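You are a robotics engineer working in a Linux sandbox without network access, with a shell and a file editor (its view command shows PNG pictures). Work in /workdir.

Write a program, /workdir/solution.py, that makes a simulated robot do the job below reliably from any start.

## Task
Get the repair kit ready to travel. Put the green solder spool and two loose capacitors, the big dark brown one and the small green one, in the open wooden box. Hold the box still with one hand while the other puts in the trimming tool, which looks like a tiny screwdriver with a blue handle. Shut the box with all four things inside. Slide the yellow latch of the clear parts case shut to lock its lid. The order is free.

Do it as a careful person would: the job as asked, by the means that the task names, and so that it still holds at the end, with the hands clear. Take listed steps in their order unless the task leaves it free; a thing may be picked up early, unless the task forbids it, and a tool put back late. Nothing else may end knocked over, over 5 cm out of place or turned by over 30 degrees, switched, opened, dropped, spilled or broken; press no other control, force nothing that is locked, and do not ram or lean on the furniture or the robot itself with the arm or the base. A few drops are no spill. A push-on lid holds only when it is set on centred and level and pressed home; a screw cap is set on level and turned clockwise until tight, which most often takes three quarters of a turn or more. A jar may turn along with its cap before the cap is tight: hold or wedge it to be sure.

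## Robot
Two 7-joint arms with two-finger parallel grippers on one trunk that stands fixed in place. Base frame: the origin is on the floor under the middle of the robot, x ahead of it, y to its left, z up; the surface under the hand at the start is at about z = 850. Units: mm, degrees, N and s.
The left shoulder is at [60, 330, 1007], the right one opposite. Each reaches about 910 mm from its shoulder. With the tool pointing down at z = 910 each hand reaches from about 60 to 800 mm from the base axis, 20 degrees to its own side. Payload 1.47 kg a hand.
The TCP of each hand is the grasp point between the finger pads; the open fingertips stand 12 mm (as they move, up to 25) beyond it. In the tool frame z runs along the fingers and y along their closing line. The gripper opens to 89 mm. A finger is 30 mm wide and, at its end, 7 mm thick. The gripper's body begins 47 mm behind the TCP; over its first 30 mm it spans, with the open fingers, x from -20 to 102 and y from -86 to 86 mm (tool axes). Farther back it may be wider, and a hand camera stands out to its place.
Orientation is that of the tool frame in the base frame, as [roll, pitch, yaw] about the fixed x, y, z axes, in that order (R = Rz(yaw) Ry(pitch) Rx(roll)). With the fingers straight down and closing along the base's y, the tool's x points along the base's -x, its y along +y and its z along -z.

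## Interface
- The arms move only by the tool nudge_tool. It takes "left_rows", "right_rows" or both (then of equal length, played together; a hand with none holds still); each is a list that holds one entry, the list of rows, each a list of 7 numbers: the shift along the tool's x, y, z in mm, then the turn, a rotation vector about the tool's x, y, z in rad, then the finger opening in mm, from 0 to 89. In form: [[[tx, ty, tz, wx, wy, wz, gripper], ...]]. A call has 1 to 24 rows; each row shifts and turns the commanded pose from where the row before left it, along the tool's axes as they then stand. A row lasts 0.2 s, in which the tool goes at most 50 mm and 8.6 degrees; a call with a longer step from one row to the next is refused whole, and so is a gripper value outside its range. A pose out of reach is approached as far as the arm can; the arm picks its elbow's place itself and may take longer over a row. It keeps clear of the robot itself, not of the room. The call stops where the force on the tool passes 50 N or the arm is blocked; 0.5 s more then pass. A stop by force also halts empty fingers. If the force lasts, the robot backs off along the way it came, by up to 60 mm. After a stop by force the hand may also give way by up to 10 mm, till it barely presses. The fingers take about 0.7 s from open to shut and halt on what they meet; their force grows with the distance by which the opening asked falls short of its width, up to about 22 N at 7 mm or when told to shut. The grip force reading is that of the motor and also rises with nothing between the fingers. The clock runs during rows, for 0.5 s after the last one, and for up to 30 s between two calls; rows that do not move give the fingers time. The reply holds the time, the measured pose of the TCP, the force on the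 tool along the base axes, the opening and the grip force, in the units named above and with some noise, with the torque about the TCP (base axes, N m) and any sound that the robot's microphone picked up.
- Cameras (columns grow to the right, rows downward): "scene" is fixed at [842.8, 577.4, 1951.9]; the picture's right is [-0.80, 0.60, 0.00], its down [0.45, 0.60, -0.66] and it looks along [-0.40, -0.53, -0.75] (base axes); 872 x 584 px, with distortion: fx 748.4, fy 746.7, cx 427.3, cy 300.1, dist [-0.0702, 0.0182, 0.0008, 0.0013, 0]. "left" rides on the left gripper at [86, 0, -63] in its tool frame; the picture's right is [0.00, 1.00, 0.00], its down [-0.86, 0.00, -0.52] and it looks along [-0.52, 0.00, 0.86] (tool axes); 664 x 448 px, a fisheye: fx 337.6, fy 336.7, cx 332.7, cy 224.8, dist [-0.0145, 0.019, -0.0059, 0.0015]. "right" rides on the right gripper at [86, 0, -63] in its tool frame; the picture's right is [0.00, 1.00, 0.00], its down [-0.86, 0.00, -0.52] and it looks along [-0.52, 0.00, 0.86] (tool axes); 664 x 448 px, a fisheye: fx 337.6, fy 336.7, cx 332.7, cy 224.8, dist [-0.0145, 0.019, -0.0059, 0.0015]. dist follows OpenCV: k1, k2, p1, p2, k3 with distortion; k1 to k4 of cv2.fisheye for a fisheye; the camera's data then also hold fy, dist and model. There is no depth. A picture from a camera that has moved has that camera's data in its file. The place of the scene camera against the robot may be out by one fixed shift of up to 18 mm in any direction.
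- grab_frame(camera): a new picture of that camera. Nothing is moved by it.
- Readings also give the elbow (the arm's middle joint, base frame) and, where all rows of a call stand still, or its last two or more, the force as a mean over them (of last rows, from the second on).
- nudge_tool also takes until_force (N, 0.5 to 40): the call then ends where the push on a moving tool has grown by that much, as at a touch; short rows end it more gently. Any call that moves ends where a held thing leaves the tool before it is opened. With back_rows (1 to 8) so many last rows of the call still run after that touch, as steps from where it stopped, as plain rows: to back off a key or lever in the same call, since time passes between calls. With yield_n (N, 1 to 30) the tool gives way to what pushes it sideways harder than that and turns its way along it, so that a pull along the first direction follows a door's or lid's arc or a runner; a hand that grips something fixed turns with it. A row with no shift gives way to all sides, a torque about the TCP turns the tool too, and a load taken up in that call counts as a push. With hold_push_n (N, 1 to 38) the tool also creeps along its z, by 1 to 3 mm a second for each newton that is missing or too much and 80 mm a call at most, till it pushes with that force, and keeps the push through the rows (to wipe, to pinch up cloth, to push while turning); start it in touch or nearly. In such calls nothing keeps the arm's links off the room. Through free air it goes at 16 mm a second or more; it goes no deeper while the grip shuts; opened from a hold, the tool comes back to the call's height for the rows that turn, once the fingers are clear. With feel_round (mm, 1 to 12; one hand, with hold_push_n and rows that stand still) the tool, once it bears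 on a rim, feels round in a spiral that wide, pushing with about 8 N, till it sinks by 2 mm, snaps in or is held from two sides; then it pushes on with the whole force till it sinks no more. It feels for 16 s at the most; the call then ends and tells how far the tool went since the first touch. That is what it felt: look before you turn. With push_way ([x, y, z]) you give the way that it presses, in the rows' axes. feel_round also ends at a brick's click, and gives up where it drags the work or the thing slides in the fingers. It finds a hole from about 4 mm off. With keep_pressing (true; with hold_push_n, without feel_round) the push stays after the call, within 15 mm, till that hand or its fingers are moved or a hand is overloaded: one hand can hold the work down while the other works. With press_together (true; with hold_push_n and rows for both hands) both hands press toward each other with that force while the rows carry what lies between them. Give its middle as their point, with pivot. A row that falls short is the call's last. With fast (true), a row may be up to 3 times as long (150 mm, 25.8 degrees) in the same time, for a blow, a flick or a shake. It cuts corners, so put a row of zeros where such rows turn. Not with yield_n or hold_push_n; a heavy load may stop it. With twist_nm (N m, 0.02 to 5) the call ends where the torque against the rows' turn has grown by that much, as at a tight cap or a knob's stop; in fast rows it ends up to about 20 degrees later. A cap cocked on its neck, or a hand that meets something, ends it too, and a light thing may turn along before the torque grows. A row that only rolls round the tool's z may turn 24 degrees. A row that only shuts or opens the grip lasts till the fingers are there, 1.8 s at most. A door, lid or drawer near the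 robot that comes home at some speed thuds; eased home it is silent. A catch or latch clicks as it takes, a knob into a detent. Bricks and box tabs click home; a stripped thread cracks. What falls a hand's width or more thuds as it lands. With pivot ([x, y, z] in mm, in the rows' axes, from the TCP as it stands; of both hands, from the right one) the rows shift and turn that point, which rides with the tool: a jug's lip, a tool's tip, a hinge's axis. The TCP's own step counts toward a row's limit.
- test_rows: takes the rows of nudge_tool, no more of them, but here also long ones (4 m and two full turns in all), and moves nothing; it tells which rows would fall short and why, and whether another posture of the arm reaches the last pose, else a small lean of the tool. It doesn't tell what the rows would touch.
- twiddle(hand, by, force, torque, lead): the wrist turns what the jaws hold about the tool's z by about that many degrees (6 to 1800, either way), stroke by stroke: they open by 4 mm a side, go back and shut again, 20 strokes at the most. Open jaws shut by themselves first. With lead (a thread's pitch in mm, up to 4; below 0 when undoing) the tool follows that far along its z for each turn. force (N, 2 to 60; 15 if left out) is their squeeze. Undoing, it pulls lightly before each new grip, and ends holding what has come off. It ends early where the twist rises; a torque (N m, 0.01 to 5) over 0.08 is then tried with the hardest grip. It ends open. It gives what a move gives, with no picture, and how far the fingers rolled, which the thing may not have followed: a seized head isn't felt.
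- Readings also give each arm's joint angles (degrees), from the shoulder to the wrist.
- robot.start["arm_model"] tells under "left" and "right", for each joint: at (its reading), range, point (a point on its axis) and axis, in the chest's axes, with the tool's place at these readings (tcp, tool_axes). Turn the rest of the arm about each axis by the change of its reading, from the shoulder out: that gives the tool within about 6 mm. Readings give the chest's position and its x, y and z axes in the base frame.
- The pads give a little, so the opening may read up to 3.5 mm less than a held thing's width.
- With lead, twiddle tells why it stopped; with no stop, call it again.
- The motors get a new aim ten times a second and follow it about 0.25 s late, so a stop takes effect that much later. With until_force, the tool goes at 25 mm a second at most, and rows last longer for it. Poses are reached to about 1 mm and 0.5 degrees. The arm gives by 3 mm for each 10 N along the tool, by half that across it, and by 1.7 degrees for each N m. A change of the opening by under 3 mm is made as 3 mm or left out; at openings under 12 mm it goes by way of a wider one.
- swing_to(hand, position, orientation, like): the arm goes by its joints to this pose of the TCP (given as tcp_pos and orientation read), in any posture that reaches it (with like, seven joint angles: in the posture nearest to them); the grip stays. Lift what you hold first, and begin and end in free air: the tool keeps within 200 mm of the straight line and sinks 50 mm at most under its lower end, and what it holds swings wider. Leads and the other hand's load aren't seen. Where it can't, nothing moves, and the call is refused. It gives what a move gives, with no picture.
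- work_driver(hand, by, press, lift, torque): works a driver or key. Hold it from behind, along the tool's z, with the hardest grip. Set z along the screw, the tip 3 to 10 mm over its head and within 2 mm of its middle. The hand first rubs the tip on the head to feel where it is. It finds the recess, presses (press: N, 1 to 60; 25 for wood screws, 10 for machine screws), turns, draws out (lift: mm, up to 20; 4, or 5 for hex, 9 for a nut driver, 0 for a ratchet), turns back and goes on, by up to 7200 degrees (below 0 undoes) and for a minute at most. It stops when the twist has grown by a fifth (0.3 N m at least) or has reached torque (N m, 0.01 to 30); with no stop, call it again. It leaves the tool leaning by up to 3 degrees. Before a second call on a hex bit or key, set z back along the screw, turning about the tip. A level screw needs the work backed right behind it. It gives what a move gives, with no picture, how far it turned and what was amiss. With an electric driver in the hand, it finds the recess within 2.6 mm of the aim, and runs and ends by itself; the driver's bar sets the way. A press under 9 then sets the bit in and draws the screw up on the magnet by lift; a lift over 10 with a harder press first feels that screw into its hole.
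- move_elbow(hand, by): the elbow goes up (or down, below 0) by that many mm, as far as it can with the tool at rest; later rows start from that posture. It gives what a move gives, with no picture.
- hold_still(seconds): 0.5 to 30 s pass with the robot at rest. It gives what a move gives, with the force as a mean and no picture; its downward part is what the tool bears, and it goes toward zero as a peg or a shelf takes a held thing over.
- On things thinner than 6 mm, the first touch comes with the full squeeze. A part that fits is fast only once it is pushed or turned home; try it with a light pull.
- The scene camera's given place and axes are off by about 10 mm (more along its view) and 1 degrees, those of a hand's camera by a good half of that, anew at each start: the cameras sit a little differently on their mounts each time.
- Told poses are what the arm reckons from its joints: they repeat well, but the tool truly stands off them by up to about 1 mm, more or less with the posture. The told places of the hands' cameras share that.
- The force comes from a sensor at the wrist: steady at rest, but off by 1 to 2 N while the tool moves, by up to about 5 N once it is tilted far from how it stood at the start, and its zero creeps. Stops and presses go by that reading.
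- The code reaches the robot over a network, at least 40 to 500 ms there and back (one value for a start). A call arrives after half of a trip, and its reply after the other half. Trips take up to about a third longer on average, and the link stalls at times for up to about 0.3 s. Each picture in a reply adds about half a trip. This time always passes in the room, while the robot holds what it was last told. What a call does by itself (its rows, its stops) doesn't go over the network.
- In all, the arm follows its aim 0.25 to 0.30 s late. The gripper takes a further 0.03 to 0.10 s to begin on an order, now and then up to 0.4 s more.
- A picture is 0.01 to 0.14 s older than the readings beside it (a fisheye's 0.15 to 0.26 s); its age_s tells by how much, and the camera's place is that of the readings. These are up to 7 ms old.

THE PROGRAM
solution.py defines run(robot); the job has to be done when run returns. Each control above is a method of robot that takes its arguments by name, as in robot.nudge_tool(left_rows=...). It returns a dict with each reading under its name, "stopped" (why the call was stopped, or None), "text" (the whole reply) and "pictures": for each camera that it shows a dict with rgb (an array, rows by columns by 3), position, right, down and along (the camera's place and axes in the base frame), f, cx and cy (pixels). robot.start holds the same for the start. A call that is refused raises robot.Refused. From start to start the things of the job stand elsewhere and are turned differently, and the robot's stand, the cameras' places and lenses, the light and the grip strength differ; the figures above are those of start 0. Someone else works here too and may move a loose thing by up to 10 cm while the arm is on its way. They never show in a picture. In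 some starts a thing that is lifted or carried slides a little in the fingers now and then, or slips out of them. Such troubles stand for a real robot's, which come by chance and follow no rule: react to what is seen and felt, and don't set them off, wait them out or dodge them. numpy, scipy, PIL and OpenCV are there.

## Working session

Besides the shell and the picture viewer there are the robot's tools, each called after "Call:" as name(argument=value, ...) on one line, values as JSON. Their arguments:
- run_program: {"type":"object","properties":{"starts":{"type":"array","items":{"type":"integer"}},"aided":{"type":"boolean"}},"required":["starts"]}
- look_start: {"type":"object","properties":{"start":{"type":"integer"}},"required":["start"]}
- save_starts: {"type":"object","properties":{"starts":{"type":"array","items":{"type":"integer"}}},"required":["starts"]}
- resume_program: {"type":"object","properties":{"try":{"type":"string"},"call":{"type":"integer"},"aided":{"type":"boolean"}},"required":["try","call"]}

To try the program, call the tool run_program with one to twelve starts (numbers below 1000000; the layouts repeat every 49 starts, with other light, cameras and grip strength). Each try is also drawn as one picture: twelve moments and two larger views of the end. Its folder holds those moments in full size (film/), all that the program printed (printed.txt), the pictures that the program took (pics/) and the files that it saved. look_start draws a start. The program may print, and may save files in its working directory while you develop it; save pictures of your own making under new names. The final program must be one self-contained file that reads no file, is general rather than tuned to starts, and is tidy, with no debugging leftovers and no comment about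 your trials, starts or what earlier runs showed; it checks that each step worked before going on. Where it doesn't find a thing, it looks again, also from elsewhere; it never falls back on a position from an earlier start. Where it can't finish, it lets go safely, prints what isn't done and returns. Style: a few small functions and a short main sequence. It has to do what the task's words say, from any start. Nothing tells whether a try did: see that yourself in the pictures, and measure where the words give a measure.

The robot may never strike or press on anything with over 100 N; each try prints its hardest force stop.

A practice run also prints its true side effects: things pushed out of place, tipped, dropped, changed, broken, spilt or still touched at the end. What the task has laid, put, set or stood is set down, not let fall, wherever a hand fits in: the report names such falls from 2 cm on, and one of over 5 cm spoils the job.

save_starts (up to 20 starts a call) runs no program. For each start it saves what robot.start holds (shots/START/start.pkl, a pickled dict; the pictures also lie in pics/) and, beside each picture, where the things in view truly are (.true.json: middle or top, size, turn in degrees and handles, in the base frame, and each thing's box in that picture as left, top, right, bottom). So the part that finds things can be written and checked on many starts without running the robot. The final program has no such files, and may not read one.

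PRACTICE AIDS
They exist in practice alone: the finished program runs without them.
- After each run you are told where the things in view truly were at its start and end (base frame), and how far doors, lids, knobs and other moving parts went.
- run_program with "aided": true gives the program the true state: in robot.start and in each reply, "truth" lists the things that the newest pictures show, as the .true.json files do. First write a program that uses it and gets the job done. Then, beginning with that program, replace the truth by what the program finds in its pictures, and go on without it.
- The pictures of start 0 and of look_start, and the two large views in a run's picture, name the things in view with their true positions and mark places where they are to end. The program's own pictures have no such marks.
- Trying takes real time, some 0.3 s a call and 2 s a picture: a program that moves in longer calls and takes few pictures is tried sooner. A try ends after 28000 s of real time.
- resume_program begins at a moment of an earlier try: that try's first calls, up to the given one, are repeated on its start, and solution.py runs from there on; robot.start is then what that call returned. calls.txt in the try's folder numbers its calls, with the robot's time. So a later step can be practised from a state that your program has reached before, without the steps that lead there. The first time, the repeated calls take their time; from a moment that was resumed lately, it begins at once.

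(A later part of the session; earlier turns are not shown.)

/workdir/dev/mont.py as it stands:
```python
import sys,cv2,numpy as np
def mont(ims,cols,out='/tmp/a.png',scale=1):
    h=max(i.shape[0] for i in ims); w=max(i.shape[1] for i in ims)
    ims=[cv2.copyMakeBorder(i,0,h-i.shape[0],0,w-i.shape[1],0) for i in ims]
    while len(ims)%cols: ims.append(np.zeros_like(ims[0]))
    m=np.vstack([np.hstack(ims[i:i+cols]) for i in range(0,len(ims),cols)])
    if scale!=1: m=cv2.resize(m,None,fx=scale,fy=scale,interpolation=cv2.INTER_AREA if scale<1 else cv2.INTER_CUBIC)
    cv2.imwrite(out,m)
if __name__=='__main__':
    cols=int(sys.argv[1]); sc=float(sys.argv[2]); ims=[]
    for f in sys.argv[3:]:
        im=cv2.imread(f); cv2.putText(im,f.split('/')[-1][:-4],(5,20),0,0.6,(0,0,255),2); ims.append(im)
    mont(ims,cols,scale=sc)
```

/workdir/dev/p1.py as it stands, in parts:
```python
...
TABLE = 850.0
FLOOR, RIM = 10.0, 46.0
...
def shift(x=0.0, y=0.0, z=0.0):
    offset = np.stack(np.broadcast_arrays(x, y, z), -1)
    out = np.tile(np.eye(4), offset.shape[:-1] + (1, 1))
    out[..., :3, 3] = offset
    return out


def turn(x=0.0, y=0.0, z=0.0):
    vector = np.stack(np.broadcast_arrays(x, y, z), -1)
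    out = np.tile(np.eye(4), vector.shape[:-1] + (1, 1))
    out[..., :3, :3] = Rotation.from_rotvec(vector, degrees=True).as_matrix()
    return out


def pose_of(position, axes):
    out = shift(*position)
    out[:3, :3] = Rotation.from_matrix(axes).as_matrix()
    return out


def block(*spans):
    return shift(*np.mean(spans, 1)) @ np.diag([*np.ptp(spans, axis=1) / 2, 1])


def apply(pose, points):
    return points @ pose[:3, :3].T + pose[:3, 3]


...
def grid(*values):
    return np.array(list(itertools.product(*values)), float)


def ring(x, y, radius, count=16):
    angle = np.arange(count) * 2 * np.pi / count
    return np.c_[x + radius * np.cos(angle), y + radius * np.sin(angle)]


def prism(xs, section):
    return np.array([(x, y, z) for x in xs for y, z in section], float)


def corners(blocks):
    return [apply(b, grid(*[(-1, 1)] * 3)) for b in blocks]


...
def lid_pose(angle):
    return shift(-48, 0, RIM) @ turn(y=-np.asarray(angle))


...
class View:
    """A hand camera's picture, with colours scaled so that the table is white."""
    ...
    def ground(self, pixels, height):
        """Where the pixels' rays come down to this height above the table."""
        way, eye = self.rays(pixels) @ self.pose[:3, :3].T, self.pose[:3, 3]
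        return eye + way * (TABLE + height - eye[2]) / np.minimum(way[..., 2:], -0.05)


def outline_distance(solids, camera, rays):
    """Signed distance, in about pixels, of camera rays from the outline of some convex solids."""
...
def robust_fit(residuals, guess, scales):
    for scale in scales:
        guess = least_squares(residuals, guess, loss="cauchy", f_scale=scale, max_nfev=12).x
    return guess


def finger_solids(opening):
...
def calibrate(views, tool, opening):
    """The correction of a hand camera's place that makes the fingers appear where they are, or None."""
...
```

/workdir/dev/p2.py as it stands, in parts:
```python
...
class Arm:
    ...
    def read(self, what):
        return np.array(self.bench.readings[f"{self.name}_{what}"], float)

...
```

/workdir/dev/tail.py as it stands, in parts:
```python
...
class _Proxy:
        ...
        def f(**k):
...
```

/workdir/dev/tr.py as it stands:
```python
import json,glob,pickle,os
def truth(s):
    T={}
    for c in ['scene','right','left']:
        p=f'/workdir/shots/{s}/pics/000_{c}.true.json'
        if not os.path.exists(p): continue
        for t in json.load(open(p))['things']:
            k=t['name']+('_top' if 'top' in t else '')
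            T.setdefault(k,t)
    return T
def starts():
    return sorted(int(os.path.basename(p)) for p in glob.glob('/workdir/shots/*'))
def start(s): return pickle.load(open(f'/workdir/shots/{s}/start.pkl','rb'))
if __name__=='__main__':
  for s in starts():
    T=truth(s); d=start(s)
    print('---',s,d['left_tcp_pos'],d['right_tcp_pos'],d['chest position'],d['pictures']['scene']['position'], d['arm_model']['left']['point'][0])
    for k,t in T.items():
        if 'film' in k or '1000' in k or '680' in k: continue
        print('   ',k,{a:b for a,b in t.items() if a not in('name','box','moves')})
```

```bash
cd /workdir/dev
cat > lg.py <<'EOF'
import pickle,numpy as np
def load(run): return pickle.load(open(f'/workdir/runs/{run}/log.pkl','rb'))
def frames(run):
    """(call number, camera, picture, last readings, truth so far)"""
    out=[];last=None;T={}
    for i,(n,k,rep) in enumerate(load(run)):
        if 'left_tcp_pos' in rep: last=rep
        for t in rep.get('truth',[]):
            if 'top' not in t: T[t['name']]=t
        for c,p in rep.get('pictures',{}).items():
            if c!='scene': out.append((i,c,p,last,dict(T)))
    return out
NAMES={'spool':'solder spool','big capacitor':'4700 microfarad radial capacitor','small capacitor':'470 microfarad 50 volt radial capacitor','tool':'trimming tool'}
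EOF
python3 -c "
from lg import *; from mont import mont
F=frames('010_start8'); print([(f[0],f[1]) for f in F])
mont([f[2]['rgb'][...,::-1] for f in F[2:]][:13],3,scale=.75)
"; head -12 ../runs/010_start8/out.txt
```

```text
[(0, 'right'), (0, 'left'), (3, 'left'), (6, 'left'), (10, 'right'), (13, 'right'), (16, 'right'), (20, 'right'), (25, 'right'), (30, 'right'), (35, 'right'), (40, 'right'), (46, 'left')]
  # 1 2 _run_module_as_main>_run_code>swing l [420.0, 240.1, 1129.9] F [0.0, 0.2, -0.1] w 88.7 q [15, -19, -1, 110, 0, 90, -154] 
  # 2 _run_module_as_main>_run_code>snap hold_still  
  # 3 _run_module_as_main>_run_code>snap grab_frame left 
  # 4 6 _run_module_as_main>_run_code>swing l [330.0, 230.5, 1129.2] F [-0.3, 0.0, -0.1] w 88.7 q [29, -52, -1, 136, -10, 77, -139] 
  # 5 _run_module_as_main>_run_code>snap hold_still  
  # 6 _run_module_as_main>_run_code>snap grab_frame left 
  # 7 14 _run_module_as_main>_run_code>swing l [260.3, 519.7, 1130.2] F [-0.1, 0.1, 0.2] w 88.7 q [-45, -37, 1, 123, 0, 94, 136] 
  # 8 16 _run_module_as_main>_run_code>swing r [420.8, -239.7, 1129.9] F [0.0, -0.1, -0.1] w 88.7 q [15, -19, -1, 109, 0, 90, -154] 
  # 9 _run_module_as_main>_run_code>snap hold_still  
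  # 10 _run_module_as_main>_run_code>snap grab_frame right 
  # 11 20 _run_module_as_main>_run_code>swing r [329.8, -230.4, 1130.0] F [0.1, 0.1, 0.1] w 88.7 q [29, -51, -1, 136, -10, 78, -139] 
  # 12 _run_module_as_main>_run_code>snap hold_still  
```

View /tmp/a.png

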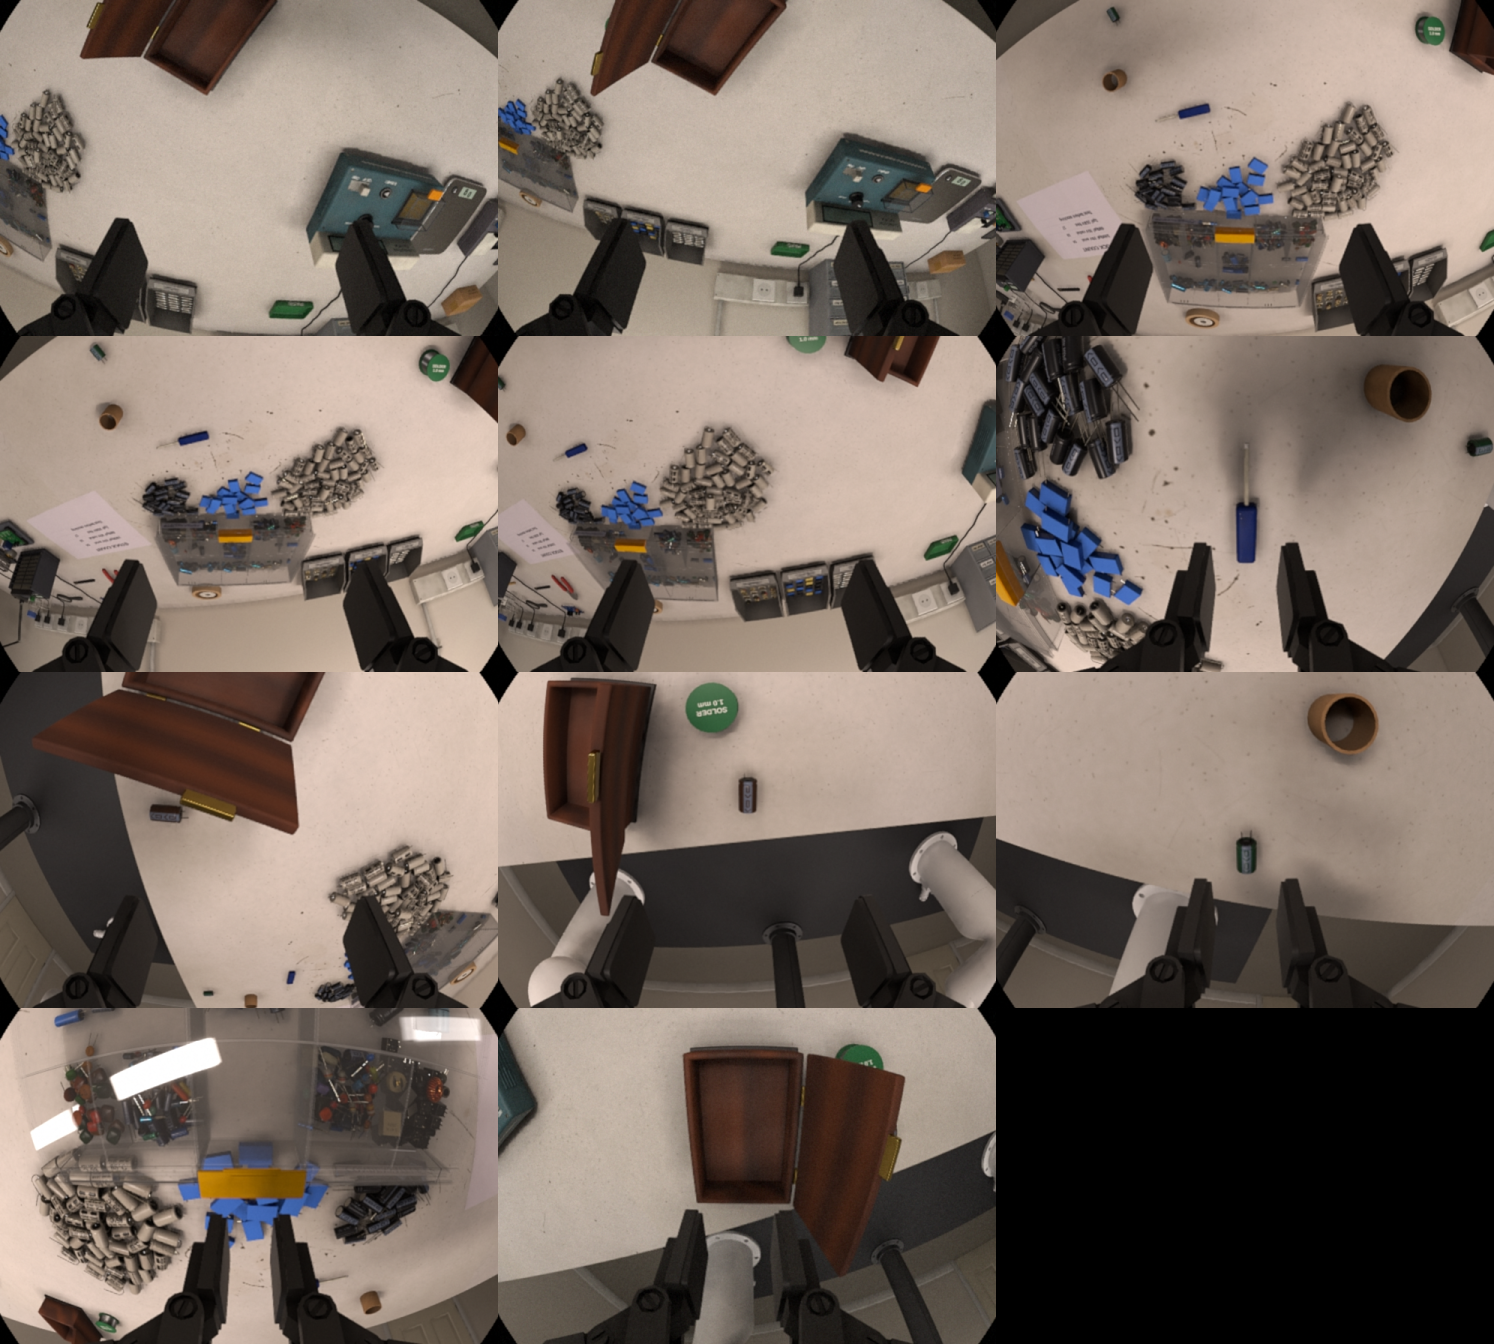

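```bash
cd /workdir/dev; cat > p1b.py <<'EOF'


def box_blocks(lid):
    walls = [block((-47, 47), (-72, 72), (0, FLOOR)), block((-50, 50), (-75, 75), (0, 5))]
    walls += [turn(z=a) @ block(*spans, (0, RIM)) for a in (0, 180)
              for spans in (((40.5, 47), (-72, 72)), ((-47, 47), (65.5, 72)))]
    return np.r_[walls, lid_pose(lid) @ [block((3, 97), (-72, 72), (0, 6.4)), block((90, 104), (-41, -18), (0, 8))]]


def box_solids(lid):
    return corners([block((-47, 47), (-72, 72), (5, RIM)), lid_pose(lid) @ block((3, 97), (-72, 72), (0, 6.4))])


def cylinder(length, diameter):
    return prism((-length / 2, length / 2), ring(0, diameter / 2, diameter / 2))


SOLIDS = {"tool": [prism((-22, 22), grid((-6.5, 6.5), (2, 7))), prism((-22, 22), grid((-4.5, 4.5), (0, 9)))],
          "spool": [prism((0, 22), ring(0, 0, 22))[:, ::-1]],
          "big capacitor": [cylinder(32, 18)], "small capacitor": [cylinder(20, 12)],
          "latch": [grid((-9.5, 9.5), (-30.5, 30.5), (57.5, 60)), grid((-9.5, -7), (-30.5, 30.5), (47, 60))]}


def covered(view, solids, margin):
    """The pixels that lie on these solids or within the margin of them."""
    height, width = view.grey.shape
    rays = view.rays(np.mgrid[1.5:height:4, 1.5:width:4][::-1].transpose(1, 2, 0))
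    distance = outline_distance(solids, view.pose, rays.reshape(-1, 3)).reshape(rays.shape[:2])
    return cv2.resize(distance, (width, height)) < margin


def blobs(mask, least):
    """The outlines, as pixels, of the mask's patches of at least that area."""
    found = cv2.findContours(mask.astype(np.uint8), cv2.RETR_EXTERNAL, cv2.CHAIN_APPROX_NONE)[0]
    return [outline[:, 0] for outline in found if cv2.contourArea(outline) >= least]


def filled(view, outline):
    return cv2.fillPoly(np.zeros(view.grey.shape, np.uint8), [outline], 1) > 0


def fit_place(solids, sightings, guess, scales):
    """Fit x, y and turn of solids standing on the table to outlines, given as (view, pixels)."""
    rays = [(view.pose, view.rays(pixels)) for view, pixels in sightings]

    def place(x):
        return shift(x[0], x[1], TABLE) @ turn(z=x[2])

    def misfit(x):
        placed = [apply(place(x), solid) for solid in solids]
        return np.concatenate([outline_distance(placed, *seen) for seen in rays]) - x[3]

    x = robust_fit(lambda x: np.r_[misfit(x), 2 * x[3], (x[2] - guess[2]) / 50], np.r_[guess, 0], scales)
    return place(x), abs(misfit(x)), x[3]


def sample(image, pixels):
    pixels = np.asarray(pixels, np.float32).reshape(len(pixels), -1, 2)
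    return cv2.remap(image.astype(np.float32), pixels[..., 0], pixels[..., 1], cv2.INTER_LINEAR,
                     borderMode=cv2.BORDER_CONSTANT, borderValue=np.nan)


def wood(view):
    return (view.tint[..., 0] - view.tint[..., 1] > 0.07) & (view.grey < 0.6) & ~view.hidden


def wood_outline(view):
    outlines = blobs(wood(view), 2000)
    pixels = np.concatenate(outlines + [np.zeros((0, 2), int)])[::5]
    return pixels[~cv2.dilate(view.hidden.astype(np.uint8), np.ones((7, 7)))[pixels[:, 1], pixels[:, 0]].astype(bool)]


def box_guesses(views, lid):
    """Rough places of the box, best first: those where most of it falls on wood in the pictures."""
    spots = [view.ground(max(outlines, key=cv2.contourArea), 50).mean(0) for view in views
             if (outlines := blobs(wood(view), 2000))]
    if not spots:
        return []
    tries = grid(*np.median(spots, 0)[:2, None] + np.arange(-96, 97, 12), np.arange(0, 360, 12))
    marks = np.r_[grid((-43, 0, 43), (-68, 0, 68), (RIM,)), grid((-43, 43), (-68, 68), (8,)),
                  apply(lid_pose(lid), grid((48, 92), (-68, 0, 68), (3,)))]
    points = marks @ turn(z=tries[:, 2])[:, :3, :3].swapaxes(1, 2) + np.c_[tries[:, :2], np.full(len(tries), TABLE)][:, None]
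    score = 0
    for view in views:
        match = cv2.GaussianBlur(np.where(view.hidden, 0, 2.0 * wood(view) - 1), (0, 0), 4)
        score = score + np.nansum(sample(match, view.pixels(points)), 1)
    best = [max(np.flatnonzero(tries[:, 2] // 60 == sector), key=score.__getitem__) for sector in range(6)]
    return tries[sorted(best, key=score.__getitem__)[:-4:-1]]


def find_box(views, lid, last=None):
    """The pose of the box with its lid at that angle, or None."""
    sightings = [(view, pixels) for view in views if len(pixels := wood_outline(view)) > 30]
    if not sightings:
        return None
    solids = box_solids(lid)
    if last is not None:
        pose, misfit, _ = fit_place(solids, sightings, [*last[:2, 3], heading_of(last)], (4, 1))
        if (misfit < 2).mean() > 0.6:
            return pose
    fits = [fit_place(solids, sightings, guess, (12, 4, 1)) for guess in box_guesses(views, lid)]
    pose, misfit, _ = max(fits, key=lambda fit: (fit[1] < 2).mean())
    find_box.n = [round((f[1] < 2).mean(), 2) for f in fits]
    return pose if (misfit < 2).mean() > 0.5 else None


def heading_of(pose):
    return np.degrees(np.arctan2(pose[..., 1, 0], pose[..., 0, 0]))


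def standing_out(view):
    """The pixels that do not look like the bare table."""
    light = cv2.morphologyEx(view.grey, cv2.MORPH_CLOSE, np.ones((61, 61), np.uint8))
    mask = (view.grey < 0.6 * np.clip(light, 0.4, 1.1)) | (np.ptp(view.tint, axis=2) > 0.07)
    mask = cv2.morphologyEx(mask.astype(np.uint8), cv2.MORPH_CLOSE, np.ones((3, 3), np.uint8))
    return cv2.morphologyEx(mask, cv2.MORPH_OPEN, np.ones((3, 3), np.uint8)) > 0


def kind_of(view, patch, length):
    """Which of the four things a patch may be, by its colour and length."""
    red, green, blue = view.tint[patch].T
    if np.median(blue - green) > 0.14 and np.median(view.grey[patch]) < 0.45 and 38 < length < 65:
        return "tool"
    if np.percentile(red - green, 25) < -0.035 and np.median(blue - green) < 0.03:
        return "spool" if 38 < length < 90 else "small capacitor" if 14 < length < 38 else None
    if np.percentile(red - green, 80) > 0.022 and np.percentile(blue - green, 80) > -0.03 and 26 < length < 56:
        return "big capacitor"
    return None


def hull_of(view, outline):
    return blobs(filled(view, cv2.convexHull(outline)), 0)[0]


def rough_place(view, outline, height):
    (x, y), sides, angle = cv2.minAreaRect(view.ground(outline, height)[:, :2].astype(np.float32))
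    return np.array([x, y, angle + 90 * (sides[1] > sides[0])]), max(sides)


def toward_tip(view, pose):
    """Turn the trimming tool's pose so that its x points along the thin pale shaft."""
    def contrast(side):
        strip = apply(pose, grid(side * np.arange(27, 55), np.arange(-9, 9.1, 0.75), (4.5,))).reshape(28, -1, 3)
        profile = np.median(sample(np.log(view.grey), view.pixels(strip)), 0)
        return np.nan_to_num(abs(profile[6:-6] * 2 - profile[3:-9] - profile[9:-3]).max())
    toward_tip.n = contrast(1), contrast(-1)
    return pose if contrast(1) > contrast(-1) else pose @ turn(z=180)


def find_things(view, mask):
    """The things that lie whole and by themselves in the mask: name -> (pose, misfit, patch)."""
    found, rim = {}, cv2.dilate(view.hidden.astype(np.uint8), np.ones((3, 3))) > 0
    for outline in blobs(mask & ~view.hidden, 60):
        guess, length = rough_place(view, outline, 9)
        if length > 90 or not (100 < guess[0] < 750 and abs(guess[1]) < 550):
            continue
        outline = hull_of(view, outline)
        patch = filled(view, outline)
        name = kind_of(view, patch, length)
        if name is None or (patch & rim).any():
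            continue
        pose, misfit, swell = fit_place(SOLIDS[name], [(view, outline)], guess, (3, 1))
        doubt = (misfit.mean() + abs(swell) / 2) / np.sqrt(patch.sum())
        if doubt < found.get(name, (None, 0.5))[1]:
            found[name] = (toward_tip(view, pose) if name == "tool" else pose, doubt, patch, misfit.mean(), swell)
    return found


def find_latch(view):
    """The pose of the yellow latch, with x the way that it slides shut, or None."""
    red, green, blue = view.tint.transpose(2, 0, 1)
    yellow = (green - blue > 0.2) & (red - blue > 0.36) & (view.grey > 0.25) & ~view.hidden
    for outline in sorted(blobs(yellow, 150), key=cv2.contourArea, reverse=True):
        guess, length = rough_place(view, outline, 57)
        if 52 < length < 80 and 350 < guess[0] < 850 and abs(guess[1]) < 520:
            guess[2] = guess[2] % 180 - 90
            pose, misfit, swell = fit_place(SOLIDS["latch"], [(view, outline)], guess, (3, 1))
            find_latch.n = np.median(misfit), swell
            if np.median(misfit) < 1.5 and abs(swell) < 2.5:
                return pose
    return None
EOF
cat > t_per.py <<'EOF'
exec(open('p1.py').read()+open('p1b.py').read())
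import lg,time,sys
np.set_printoptions(precision=1,suppress=True,linewidth=170)
def tool(r,h): return pose_of(r[h+'_tcp_pos'],Rotation.from_euler('xyz',r[h+'_orientation'],degrees=True).as_matrix())
def views(run):
    F=lg.frames(run); C={}
    for h in('left','right'):
        P=[f for f in F if f[1]==h and f[3][h+'_width']>88]
        C[h]=calibrate([View(f[2]) for f in P],tool(P[-1][3],h),88.8); print(' cal',h,calibrate.n[:3])
    V=[]
    for i,h,p,last,T in F:
        v=View(p,C[h]); v.i=i; v.T=T; v.h=h
        v.hidden=covered(v,[apply(tool(last,h),s) for s in finger_solids(last[h+'_width'])+corners([block((-24,24),(-53,53),(-120,-47))])],3)|(p['rgb'].max(2)<2)
        v.hidden[[0,-1]]=v.hidden[:,[0,-1]]=True
        V.append(v)
    return V,F[-1][4]
def err(pose,t,per=360):
    e=np.linalg.inv(shift(*t['centre'][:2],850)@turn(z=t.get('yaw',-14.5)))@pose
    return np.array([e[0,3],e[1,3],(heading_of(e)+per/2)%per-per/2])
if __name__=='__main__':
  for run in sys.argv[1:]:
    print(run); V,T=views(run); t=time.time()
    box=find_box(V[:7],105); print(' box',err(box,T['wooden box']),find_box.n,round(time.time()-t,1))
    b=find_box(V[-1:],105,box); print(' box close',None if b is None else err(b,T['wooden box']))
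    for v in V:
        l=find_latch(v); s='' if l is None else 'latch %s %s'%(err(l,T['case latch']),np.array(find_latch.n))
        v.hidden|=covered(v,[apply(box,b) for b in corners(box_blocks(105))],3)
        for k,f in find_things(v,standing_out(v)).items():
            s+=' | %s %s %.2f %s'%(k[:3],err(f[0],T[lg.NAMES[k]],360 if k=='tool' else 180)[:2 if k=='spool' else 3],f[1],np.array(f[3:]))+(' %.2f %.2f'%toward_tip.n if k=='tool' else '')
        print('  ',v.i,v.h[0],s)
EOF
python3 t_per.py 010_start8 010_start2
```

```text
010_start8
 cal left (np.int64(312), 343, array([ 4.3,  2.4,  5.4, -0.1,  0.2, -0.1, -0.1]))
 cal right (np.int64(304), 316, array([ 0.1,  0.1,  4.1, -0.1,  0.1, -0.1, -0. ]))
 box [ 0.7 -0.2  0.1] [np.float64(0.93), np.float64(0.93), np.float64(0.41)] 1.6
 box close [-0.9 -1.  -0.2]
   0 r latch [ 7.5 -0.7 -0.5] [ 0.5 -1.6] | big [-3.  -0.6  1.2] 0.03 [ 0.5 -0.2] | too [-17.5   1.9  -1.1] 0.01 [ 0.1 -0.3] 0.03 0.11 | spo [-0.4  0.3] 0.01 [0.5 0.1] | sma [-2.6 -0.5 -1.8] 0.03 [ 0.3 -0.1]
   0 l latch [ 4.2 -0.6 -0.8] [ 0.3 -1.6] | too [-18.6   0.2 179.7] 0.04 [ 0.3 -0.4] 0.06 0.06 | big [-3.3  1.8 -0.7] 0.03 [0.5 0.3]
   3 l 
   6 l latch [ 4.6 -0.1 -1.8] [ 0.2 -1.6]
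   10 r latch [6.1 0.  1.4] [ 0.6 -1.7] | too [-17.1   1.   -0.2] 0.02 [ 0.4 -0.1] 0.06 0.14 | spo [-0.9  0.3] 0.01 [0.5 0.1] | sma [-2.  -0.6  1.4] 0.02 [0.4 0. ]
   13 r latch [ 8.3 -0.1 -2.9] [ 0.5 -1.9] | too [-17.4   1.1  -0.6] 0.02 [0.4 0.1] 0.05 0.15 | spo [-0.8  1. ] 0.02 [0.6 0.2] | sma [-3.5 -0.  -2.3] 0.03 [0.4 0.2]
   16 r latch [ 8.4 -2.5 -2.2] [ 0.3 -1.6] | too [-15.9   1.6   0.3] 0.02 [ 0.3 -0.1] 0.06 0.10
   20 r  | too [-14.6  -1.1  -0.6] 0.02 [0.8 0.6] 0.07 0.34 | sma [-4.4 -0.5 -0.8] 0.05 [1.2 0.4]
   25 r  | sma [ -6.9  -7.4 -26.2] 0.05 [ 0.4 -0.2] | too [-11.2   2.1  -0.3] 0.03 [ 0.2 -0.4] 0.03 0.03
   30 r  | big [-3.5  0.2 -0.2] 0.02 [ 0.4 -0.4] | spo [-0.6  0.2] 0.02 [1.  0.2]
   35 r  | sma [-4.1  0.1  0.4] 0.02 [0.5 0.3]
   40 r latch [ 2.1 -0.1  0.6] [ 0.7 -2.1]
   46 l 
010_start2
 cal left (np.int64(297), 341, array([ 1.4,  0. ,  6.2, -0.8,  0. ,  0.2, -0.1]))
 cal right (np.int64(304), 316, array([2.9, 0.8, 1.8, 0.6, 0. , 0.3, 0.1]))
 box [ 0.4 -0.2  0.5] [np.float64(0.94), np.float64(0.94), np.float64(0.1)] 0.9
 box close [ 0.  -0.4  0.6]
   0 r latch [ 3.1  1.5 -0.4] [ 0.6 -2. ] | too [-16.7   0.1  -0.9] 0.02 [ 0.3 -0.2] 0.11 0.01 | sma [-2.7 -0.7 -0. ] 0.02 [ 0.3 -0.1]
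   0 l latch [1.8 1.5 0.7] [ 0.4 -1.1] | sma [-2.3 -1.6 -0.4] 0.05 [ 0.4 -0.4] | too [-16.9  -0.    0.9] 0.02 [ 0.4 -0.1] 0.24 0.01 | spo [-0.2 -1. ] 0.02 [ 0.5 -0.2]
   3 l 
   6 l 
   10 r latch [ 1.2  1.  -0.7] [ 0.8 -0.7]
   13 r latch [ 1.4  1.  -0.3] [ 0.5 -1.2] | big [446.7 -44.6  35.6] 0.19 [2.8 6.9]
   16 r latch [ 1.6 -0.1  0.7] [ 0.4 -0.9]
   20 r  | sma [-2.9  0.3  1.5] 0.05 [ 0.4 -0.5] | spo [ 0.6 -0.3] 0.01 [ 0.3 -0.2] | too [-18.1   0.9  -0. ] 0.01 [ 0.2 -0.3] 0.36 0.02
   25 r  | too [-18.8   2.5  -0.1] 0.02 [0.5 0.3] 0.25 0.02 | spo [2.4 0.1] 0.01 [0.4 0.6] | sma [-1.8  1.2 -2.4] 0.05 [1.1 1.7]
   30 r  | sma [-3.7  0.3  1. ] 0.03 [ 0.2 -0.3] | spo [0.8 0. ] 0.02 [ 1.1 -0. ] | too [-17.    0.7  -0.9] 0.02 [0.5 0.3] 0.37 0.01 | big [-2.6 -1.1  0.8] 0.06 [1.4 1.3]
   35 r  | sma [-4.2  0.8  0.2] 0.02 [0.5 0.3]
   40 r latch [0.2 0.5 0.3] [ 0.7 -1.7]
   46 l  | sma [-4.9 -1.1 -2.4] 0.06 [ 0.4 -0.5]
```

```bash
cd /workdir/dev; cat > t_crop.py <<'EOF'
from t_per import *
from mont import mont
ims=[]
for run in sys.argv[1:]:
    V,T=views(run)
    for v in V:
        if v.i<18 and v.i not in (10,): continue
        m=standing_out(v); red, green, blue = v.tint.transpose(2, 0, 1)
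        yellow = (green - blue > 0.2) & (red - blue > 0.36) & (v.grey > 0.25)
        for k,n in list(lg.NAMES.items())+[('latch','case latch')]:
            c=np.array(T[n]['centre']); d=np.linalg.norm(c-v.pose[:3,3]); u,w=v.pixels(c).astype(int)
            if v.i==10 and k!='latch': continue
            if (d<230 or v.i==10) and 200<u<460 and 60<w<380:
                im=(np.clip(v.rgb*.8,0,1)**.7*255).astype(np.uint8)[...,::-1].copy()
                r=80 if k in('latch','tool') else 55
                up=lambda a,it:cv2.resize(cv2.getRectSubPix(a,(2*r,2*r),(float(u),float(w))),(220,220),interpolation=it)
                im=up(im,cv2.INTER_CUBIC); mm=up((yellow if k=='latch' else m).astype(np.uint8)*255,cv2.INTER_LINEAR)>127
                cv2.drawContours(im,cv2.findContours(mm.astype(np.uint8),cv2.RETR_LIST,1)[0],-1,(0,0,255),1); ims.append((k,im))
ims.sort(key=lambda a:a[0])
mont([i for k,i in ims],7)
EOF
python3 t_crop.py 010_start{8,2,4,18,19,27} | grep cal
```

```text
 cal left (np.int64(312), 343, array([ 4.3,  2.4,  5.4, -0.1,  0.2, -0.1, -0.1]))
 cal right (np.int64(304), 316, array([ 0.1,  0.1,  4.1, -0.1,  0.1, -0.1, -0. ]))
 cal left (np.int64(297), 341, array([ 1.4,  0. ,  6.2, -0.8,  0. ,  0.2, -0.1]))
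 cal right (np.int64(304), 316, array([2.9, 0.8, 1.8, 0.6, 0. , 0.3, 0.1]))
 cal left (np.int64(319), 474, array([-0.3,  1.9, -9. ,  0.3, -0.1,  0.1,  0.1]))
 cal right (np.int64(271), 274, array([-4.4, -3.5,  5.4,  0.2, -0.2,  0.2,  0.1]))
 cal left (np.int64(298), 330, array([ 8. ,  3.8, 10.8,  0.6,  0.1, -0.4,  0.2]))
 cal right (np.int64(329), 348, array([ 1.6,  4. ,  0.1, -0.7,  0.4, -0.2, -0. ]))
 cal left (np.int64(303), 390, array([-1.7, -0.7,  3.9, -0.5,  0.7, -0.1, -0. ]))
 cal right (np.int64(298), 315, array([-1.8,  2.8,  8.5, -0.3,  0.5,  0.2, -0.2]))
 cal left (np.int64(291), 319, array([-1.3, -3.2, -1.2,  0.4, -0.1,  0.2, -0.1]))
 cal right (np.int64(327), 373, array([ 5.3,  1. , -7. , -0.1,  0. , -0.4,  0. ]))
```

View /tmp/a.png

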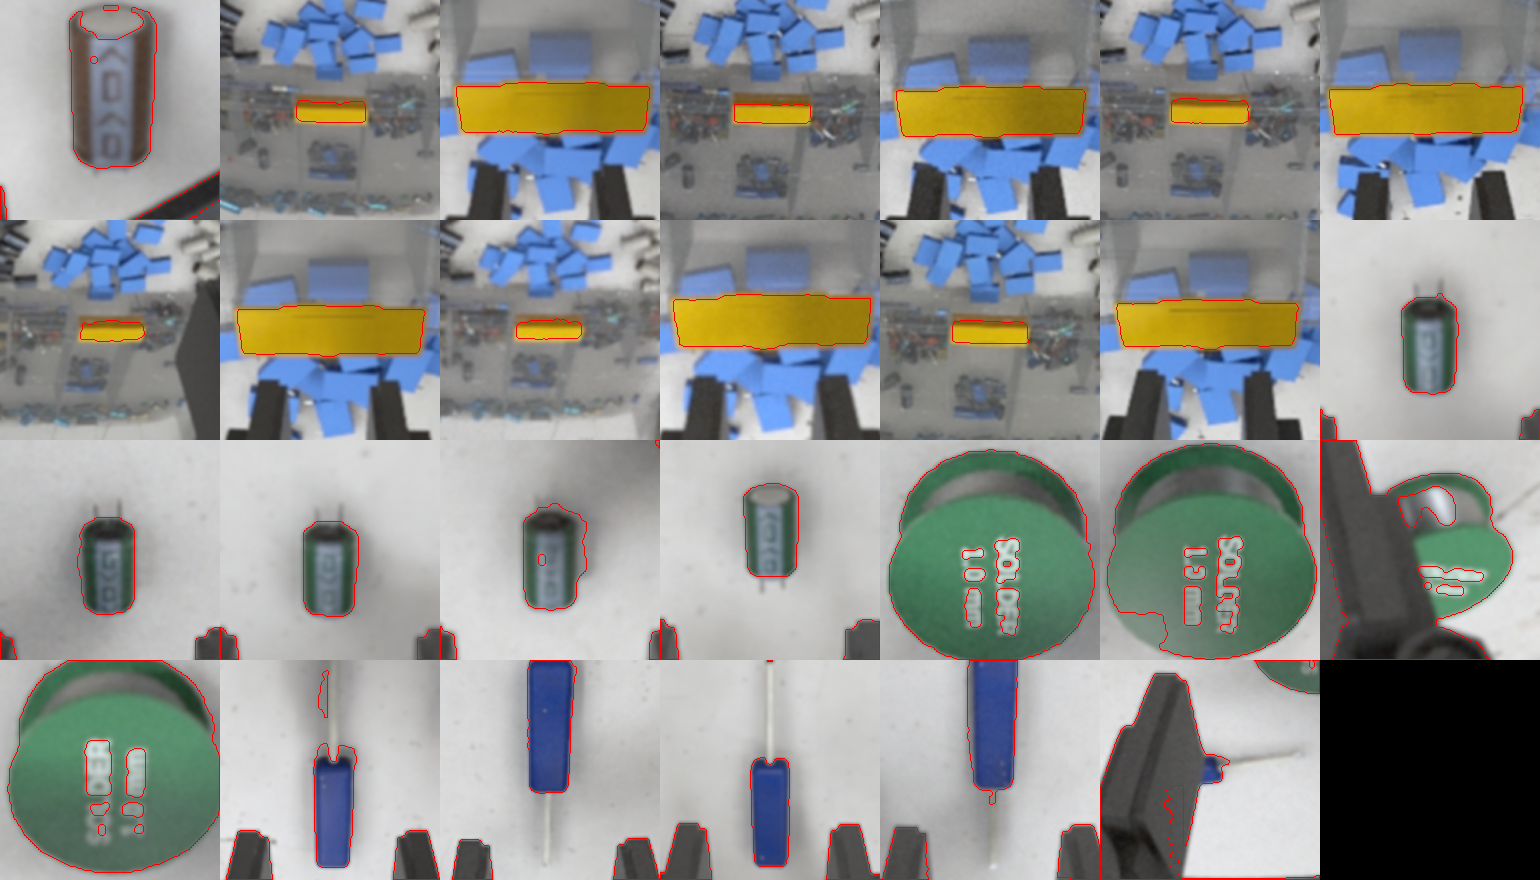

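```bash
cd /workdir/dev; python3 - <<'EOF'
s=open('p1b.py').read()
a=s.index('def find_things'); b=s.index('def find_latch')
s=s[:a]+'''def without_shadow(view, patch):
    """The convex outline of the dark or coloured part of a patch."""
    around = (cv2.dilate(patch.astype(np.uint8), np.ones((9, 9))) > 0) & ~patch
    level = (np.percentile(view.grey[patch], 10) + np.percentile(view.grey[around], 30)) / 2
    body = patch & ((view.grey < level) | (np.ptp(view.tint, axis=2) > 0.07))
    return hull_of(view, np.argwhere(body if body.sum() > 9 else patch)[:, ::-1].astype(np.int32))


def find_things(view, mask):
    """The things that lie whole and by themselves in the mask: name -> (pose, doubt, patch)."""
    found, rim = {}, cv2.dilate(view.hidden.astype(np.uint8), np.ones((3, 3))) > 0
    for outline in blobs(mask & ~view.hidden, 60):
        guess, length = rough_place(view, outline, 9)
        if length > 90 or not (100 < guess[0] < 750 and abs(guess[1]) < 550):
            continue
        patch = filled(view, hull_of(view, outline))
        outline = without_shadow(view, patch)
        guess, length = rough_place(view, outline, 9)
        name = kind_of(view, filled(view, outline), length)
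        if name is None or (patch & rim).any():
            continue
        pose, misfit, swell = fit_place(SOLIDS[name], [(view, outline)], guess, (3, 1))
        doubt = (misfit.mean() + abs(swell) / 2) / np.sqrt(patch.sum())
        if doubt < found.get(name, (None, 0.1))[1]:
            found[name] = (toward_tip(view, pose) if name == "tool" else pose, doubt, patch, misfit.mean(), swell)
    return found


'''+s[b:]
s=s.replace("(green - blue > 0.2) & (red - blue > 0.36) & (view.grey > 0.25)","(green - blue > 0.13) & (red - blue > 0.26) & (view.grey > 0.15)")
s=s.replace("prism((-22, 22), grid((-6.5, 6.5), (2, 7))), prism((-22, 22), grid((-4.5, 4.5), (0, 9)))","prism((-22.5, 22.5), np.r_[grid((-6.3, 6.3), (1.5, 7.5)), grid((-5, 5), (0, 9))])")
open('p1b.py','w').write(s)
EOF
cat > t_shots.py <<'EOF'
from t_per import *
import tr,collections
cnt=collections.Counter(); D=collections.defaultdict(list)
for s in tr.starts():
    T=tr.truth(s); d=tr.start(s)
    for h in('left','right'):
        p=d['pictures'][h]; v=View(p)
        v.hidden=covered(v,[apply(tool(d,h),x) for x in finger_solids(88.8)+corners([block((-24,24),(-53,53),(-120,-47))])],30)|(p['rgb'].max(2)<2); v.hidden[[0,-1]]=v.hidden[:,[0,-1]]=True
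        f=find_things(v,standing_out(v)); l=find_latch(v)
        if l is not None:
            e=err(l,T['case latch']); cnt['latch']+=1
            if np.hypot(*e[:2])>35: print('FALSE latch',s,h,e)
        elif not sample(v.hidden,v.pixels(np.array([T['case latch']['centre']]*1)+grid((0,),(-35,0,35),(0,)))).any(): print('miss latch',s,h,getattr(find_latch,'n',0))
        for k,n in lg.NAMES.items():
            u=v.pixels(np.array(T[n]['centre'])); vis=25<u[0]<640 and 25<u[1]<420 and not v.hidden[int(u[1]),int(u[0])]
            if k in f:
                e=err(f[k][0],T[n])
                if np.hypot(*e[:2])>50: print('FALSE',s,h,k,f[k][0][:2,3],f[k][1],vis)
                else: cnt[k]+=1; D[k].append(f[k][1])
            elif vis: print('miss',s,h,k,u.round())
print(cnt,{k:np.percentile(np.array(v)*100,[50,90,100]) for k,v in D.items()})
EOF
python3 t_shots.py; python3 t_per.py 010_start{8,4,18,19,27} | grep -E "^   (20|25|30|35|40|31|26|21|36)|box|010"
```

```text
miss 1 left spool [215. 152.]
miss 1 right spool [432. 123.]
miss 5 right big capacitor [596. 118.]
miss 6 left spool [214. 142.]
miss 8 left spool [261. 114.]
miss 8 right big capacitor [531.  77.]
FALSE latch 16 left [ 30.6 -18.7   1.5]
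miss 19 left small capacitor [ 59. 163.]
miss 20 right big capacitor [469.  68.]
miss 20 right small capacitor [415. 172.]
FALSE latch 22 left [-28.7  24.6   0.8]
miss 23 left spool [361.  38.]
miss 25 left small capacitor [ 97. 164.]
miss 27 left spool [151. 121.]
miss 50 left spool [220. 148.]
miss 50 right spool [438. 127.]
miss 99 left spool [197. 162.]
miss 99 left small capacitor [178.  39.]
miss 99 right spool [480. 143.]
miss 148 left spool [218. 144.]
miss 148 left small capacitor [204.  28.]
miss 148 right spool [478. 145.]
Counter({'latch': 61, 'tool': 59, 'big capacitor': 53, 'spool': 48, 'small capacitor': 44}) {'spool': array([1.6, 2.7, 3. ]), 'big capacitor': array([3.9, 6.5, 9.2]), 'small capacitor': array([5.3, 7.6, 8.9]), 'tool': array([2.7, 3.9, 5.5])}
010_start8
 box [ 0.7 -0.2  0.1] [np.float64(0.93), np.float64(0.93), np.float64(0.41)] 0.8
 box close [-0.9 -1.  -0.2]
   20 r  | too [-16.5  -0.9  -0.5] 0.01 [0.4 0.2] 0.07 0.30 | sma [-4.7 -0.6 -0.2] 0.04 [ 0.9 -0.4]
   25 r  | sma [-6.3 -5.8 -4.2] 0.06 [ 0.1 -0.9] | too [-10.8   2.1 179.2] 0.04 [ 0.3 -0.6] 0.04 0.03
   30 r  | big [-3.2  0.3 -0.1] 0.02 [ 0.3 -1. ] | spo [-0.4  0.1] 0.01 [0.7 0.1]
   35 r  | sma [-4.2  0.1 -0. ] 0.02 [ 0.5 -0.4]
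   40 r latch [ 2.1 -0.2  0.3] [ 0.8 -1.2]
010_start4
 box [-1.3 -2.9  1.5] [np.float64(0.74), np.float64(1.0), np.float64(0.74)] 0.4
 box close [-0.4 -1.   0.3]
   20 r  | spo [-3.5  0.6] 0.01 [0.4 0.4] | too [-15.6  -0.9  -0.3] 0.02 [0.7 0.5] 0.36 0.01
   25 r  | spo [0.5 0.1] 0.01 [0.8 0. ]
   30 r  | spo [-0.1 -0.9] 0.01 [ 0.3 -0.3] | big [-4.4  0.2  0.6] 0.02 [ 0.3 -1.1]
   35 r latch [1.6 2.2 0.9] [ 0.6 -1. ]
010_start18
 box [-0.1 -0.4  0.5] [np.float64(0.32), np.float64(0.98), np.float64(0.98)] 1.2
 box close [ 1.6 -0.7  0.6]
   20 r  | too [-20.    0.   -0.1] 0.01 [0.6 0. ] 0.33 0.02 | sma [-4.9 -0.2  0.2] 0.02 [0.6 0.2]
   25 r  | big [-3.1 -0.2  0.8] 0.05 [ 0.9 -1.3] | sma [-5.   0.3  0.5] 0.04 [ 0.3 -0.9] | spo [ 1.4 -0.2] 0.00 [ 0.2 -0.1]
   30 r latch [ 3.7 -0.4  1.4] [0.4 0.2] | too [-20.8  -0.5  -0. ] 0.04 [ 0.4 -0.7] 0.11 0.00 | big [-1.8 -0.   0.1] 0.03 [ 0.9 -0.6] | spo [0.3 0.4] 0.02 [1.3 0.2]
   35 r  | sma [-5.6  0.2 -0.2] 0.02 [ 0.4 -0.9]
   40 r latch [0.8 0.5 0.2] [ 0.6 -1. ]
010_start19
 box [ 0.7 -0.5  0. ] [np.float64(0.18), np.float64(0.18), np.float64(0.89)] 1.5
 box close [-0.2  0.9  0.1]
   20 r  | sma [-3.5 -0.1  0.6] 0.04 [ 0.4 -0.7] | too [-17.1   0.9   0.3] 0.02 [0.9 0.9] 0.02 0.20
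   25 r  | sma [-3.   2.1  0.9] 0.02 [ 0.5 -0.5] | spo [ 1.8 -0.9] 0.01 [ 0.4 -0.2]
   30 r  | big [-5.7  0.2  0. ] 0.03 [ 0.9 -1.7]
   35 r  | spo [ 0.9 -1.8] 0.01 [0.6 0.1] | sma [-2.3 -0.1 -1.1] 0.02 [ 0.3 -1. ]
   40 r latch [ 4.8 -0.3  0.6] [ 0.7 -1.6]
010_start27
 box [ 0.2  0.8 -0. ] [np.float64(0.91), np.float64(0.91), np.float64(0.15)] 1.1
 box close [ 1.1 -0.8 -0.4]
   20 r  | sma [-3.8 -0.8 -2.1] 0.06 [ 0.4 -1.1] | too [-18.5   0.2  -0.8] 0.01 [ 0.4 -0. ] 0.02 0.23
   25 r  | too [-19.6   1.9  -0.3] 0.03 [ 0.5 -0.4] 0.01 0.16 | sma [-6.7  0.8  0.1] 0.03 [ 0.4 -0.4] | spo [1.8 1. ] 0.01 [0.3 0.1] | big [-5.3  1.3  0.6] 0.02 [ 0.4 -0.6]
   30 r  | sma [-4.  -1.2  0.7] 0.06 [ 0.3 -0.6] | spo [-0.4  0.6] 0.01 [ 0.3 -0.2] | big [-4.3 -0.5 -0.4] 0.04 [ 0.6 -1. ]
   35 r  | sma [-5.5  0.2 -0.2] 0.02 [ 0.5 -0.5]
   40 r latch [3.5 1.8 0.8] [ 0.7 -1. ]
```

```bash
cd /workdir/dev; cat > t_miss.py <<'EOF'
from t_per import *
from mont import mont
import tr
ims=[]
for s,h,u,w in[(1,'left',215,152),(1,'right',432,123),(5,'right',596,118),(6,'left',214,142),(8,'left',261,114),(8,'right',531,77),(19,'left',59,163),(20,'right',469,68),(20,'right',415,172),(23,'left',361,38),(25,'left',97,164),(27,'left',151,121),(99,'left',178,39),(148,'left',204,28)]:
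    v=View(tr.start(s)['pictures'][h]); m=standing_out(v); r=45
    im=(np.clip(v.rgb*.8,0,1)**.7*255).astype(np.uint8)[...,::-1].copy()
    up=lambda a,it:cv2.resize(cv2.getRectSubPix(a,(2*r,2*r),(float(u),float(w))),(220,220),interpolation=it)
    im=up(im,cv2.INTER_CUBIC); mm=up(m.astype(np.uint8)*255,cv2.INTER_LINEAR)>127
    cv2.drawContours(im,cv2.findContours(mm.astype(np.uint8),cv2.RETR_LIST,1)[0],-1,(0,0,255),1); ims.append(im)
mont(ims,7)
EOF
python3 t_miss.py
```

```text
(no output)
```

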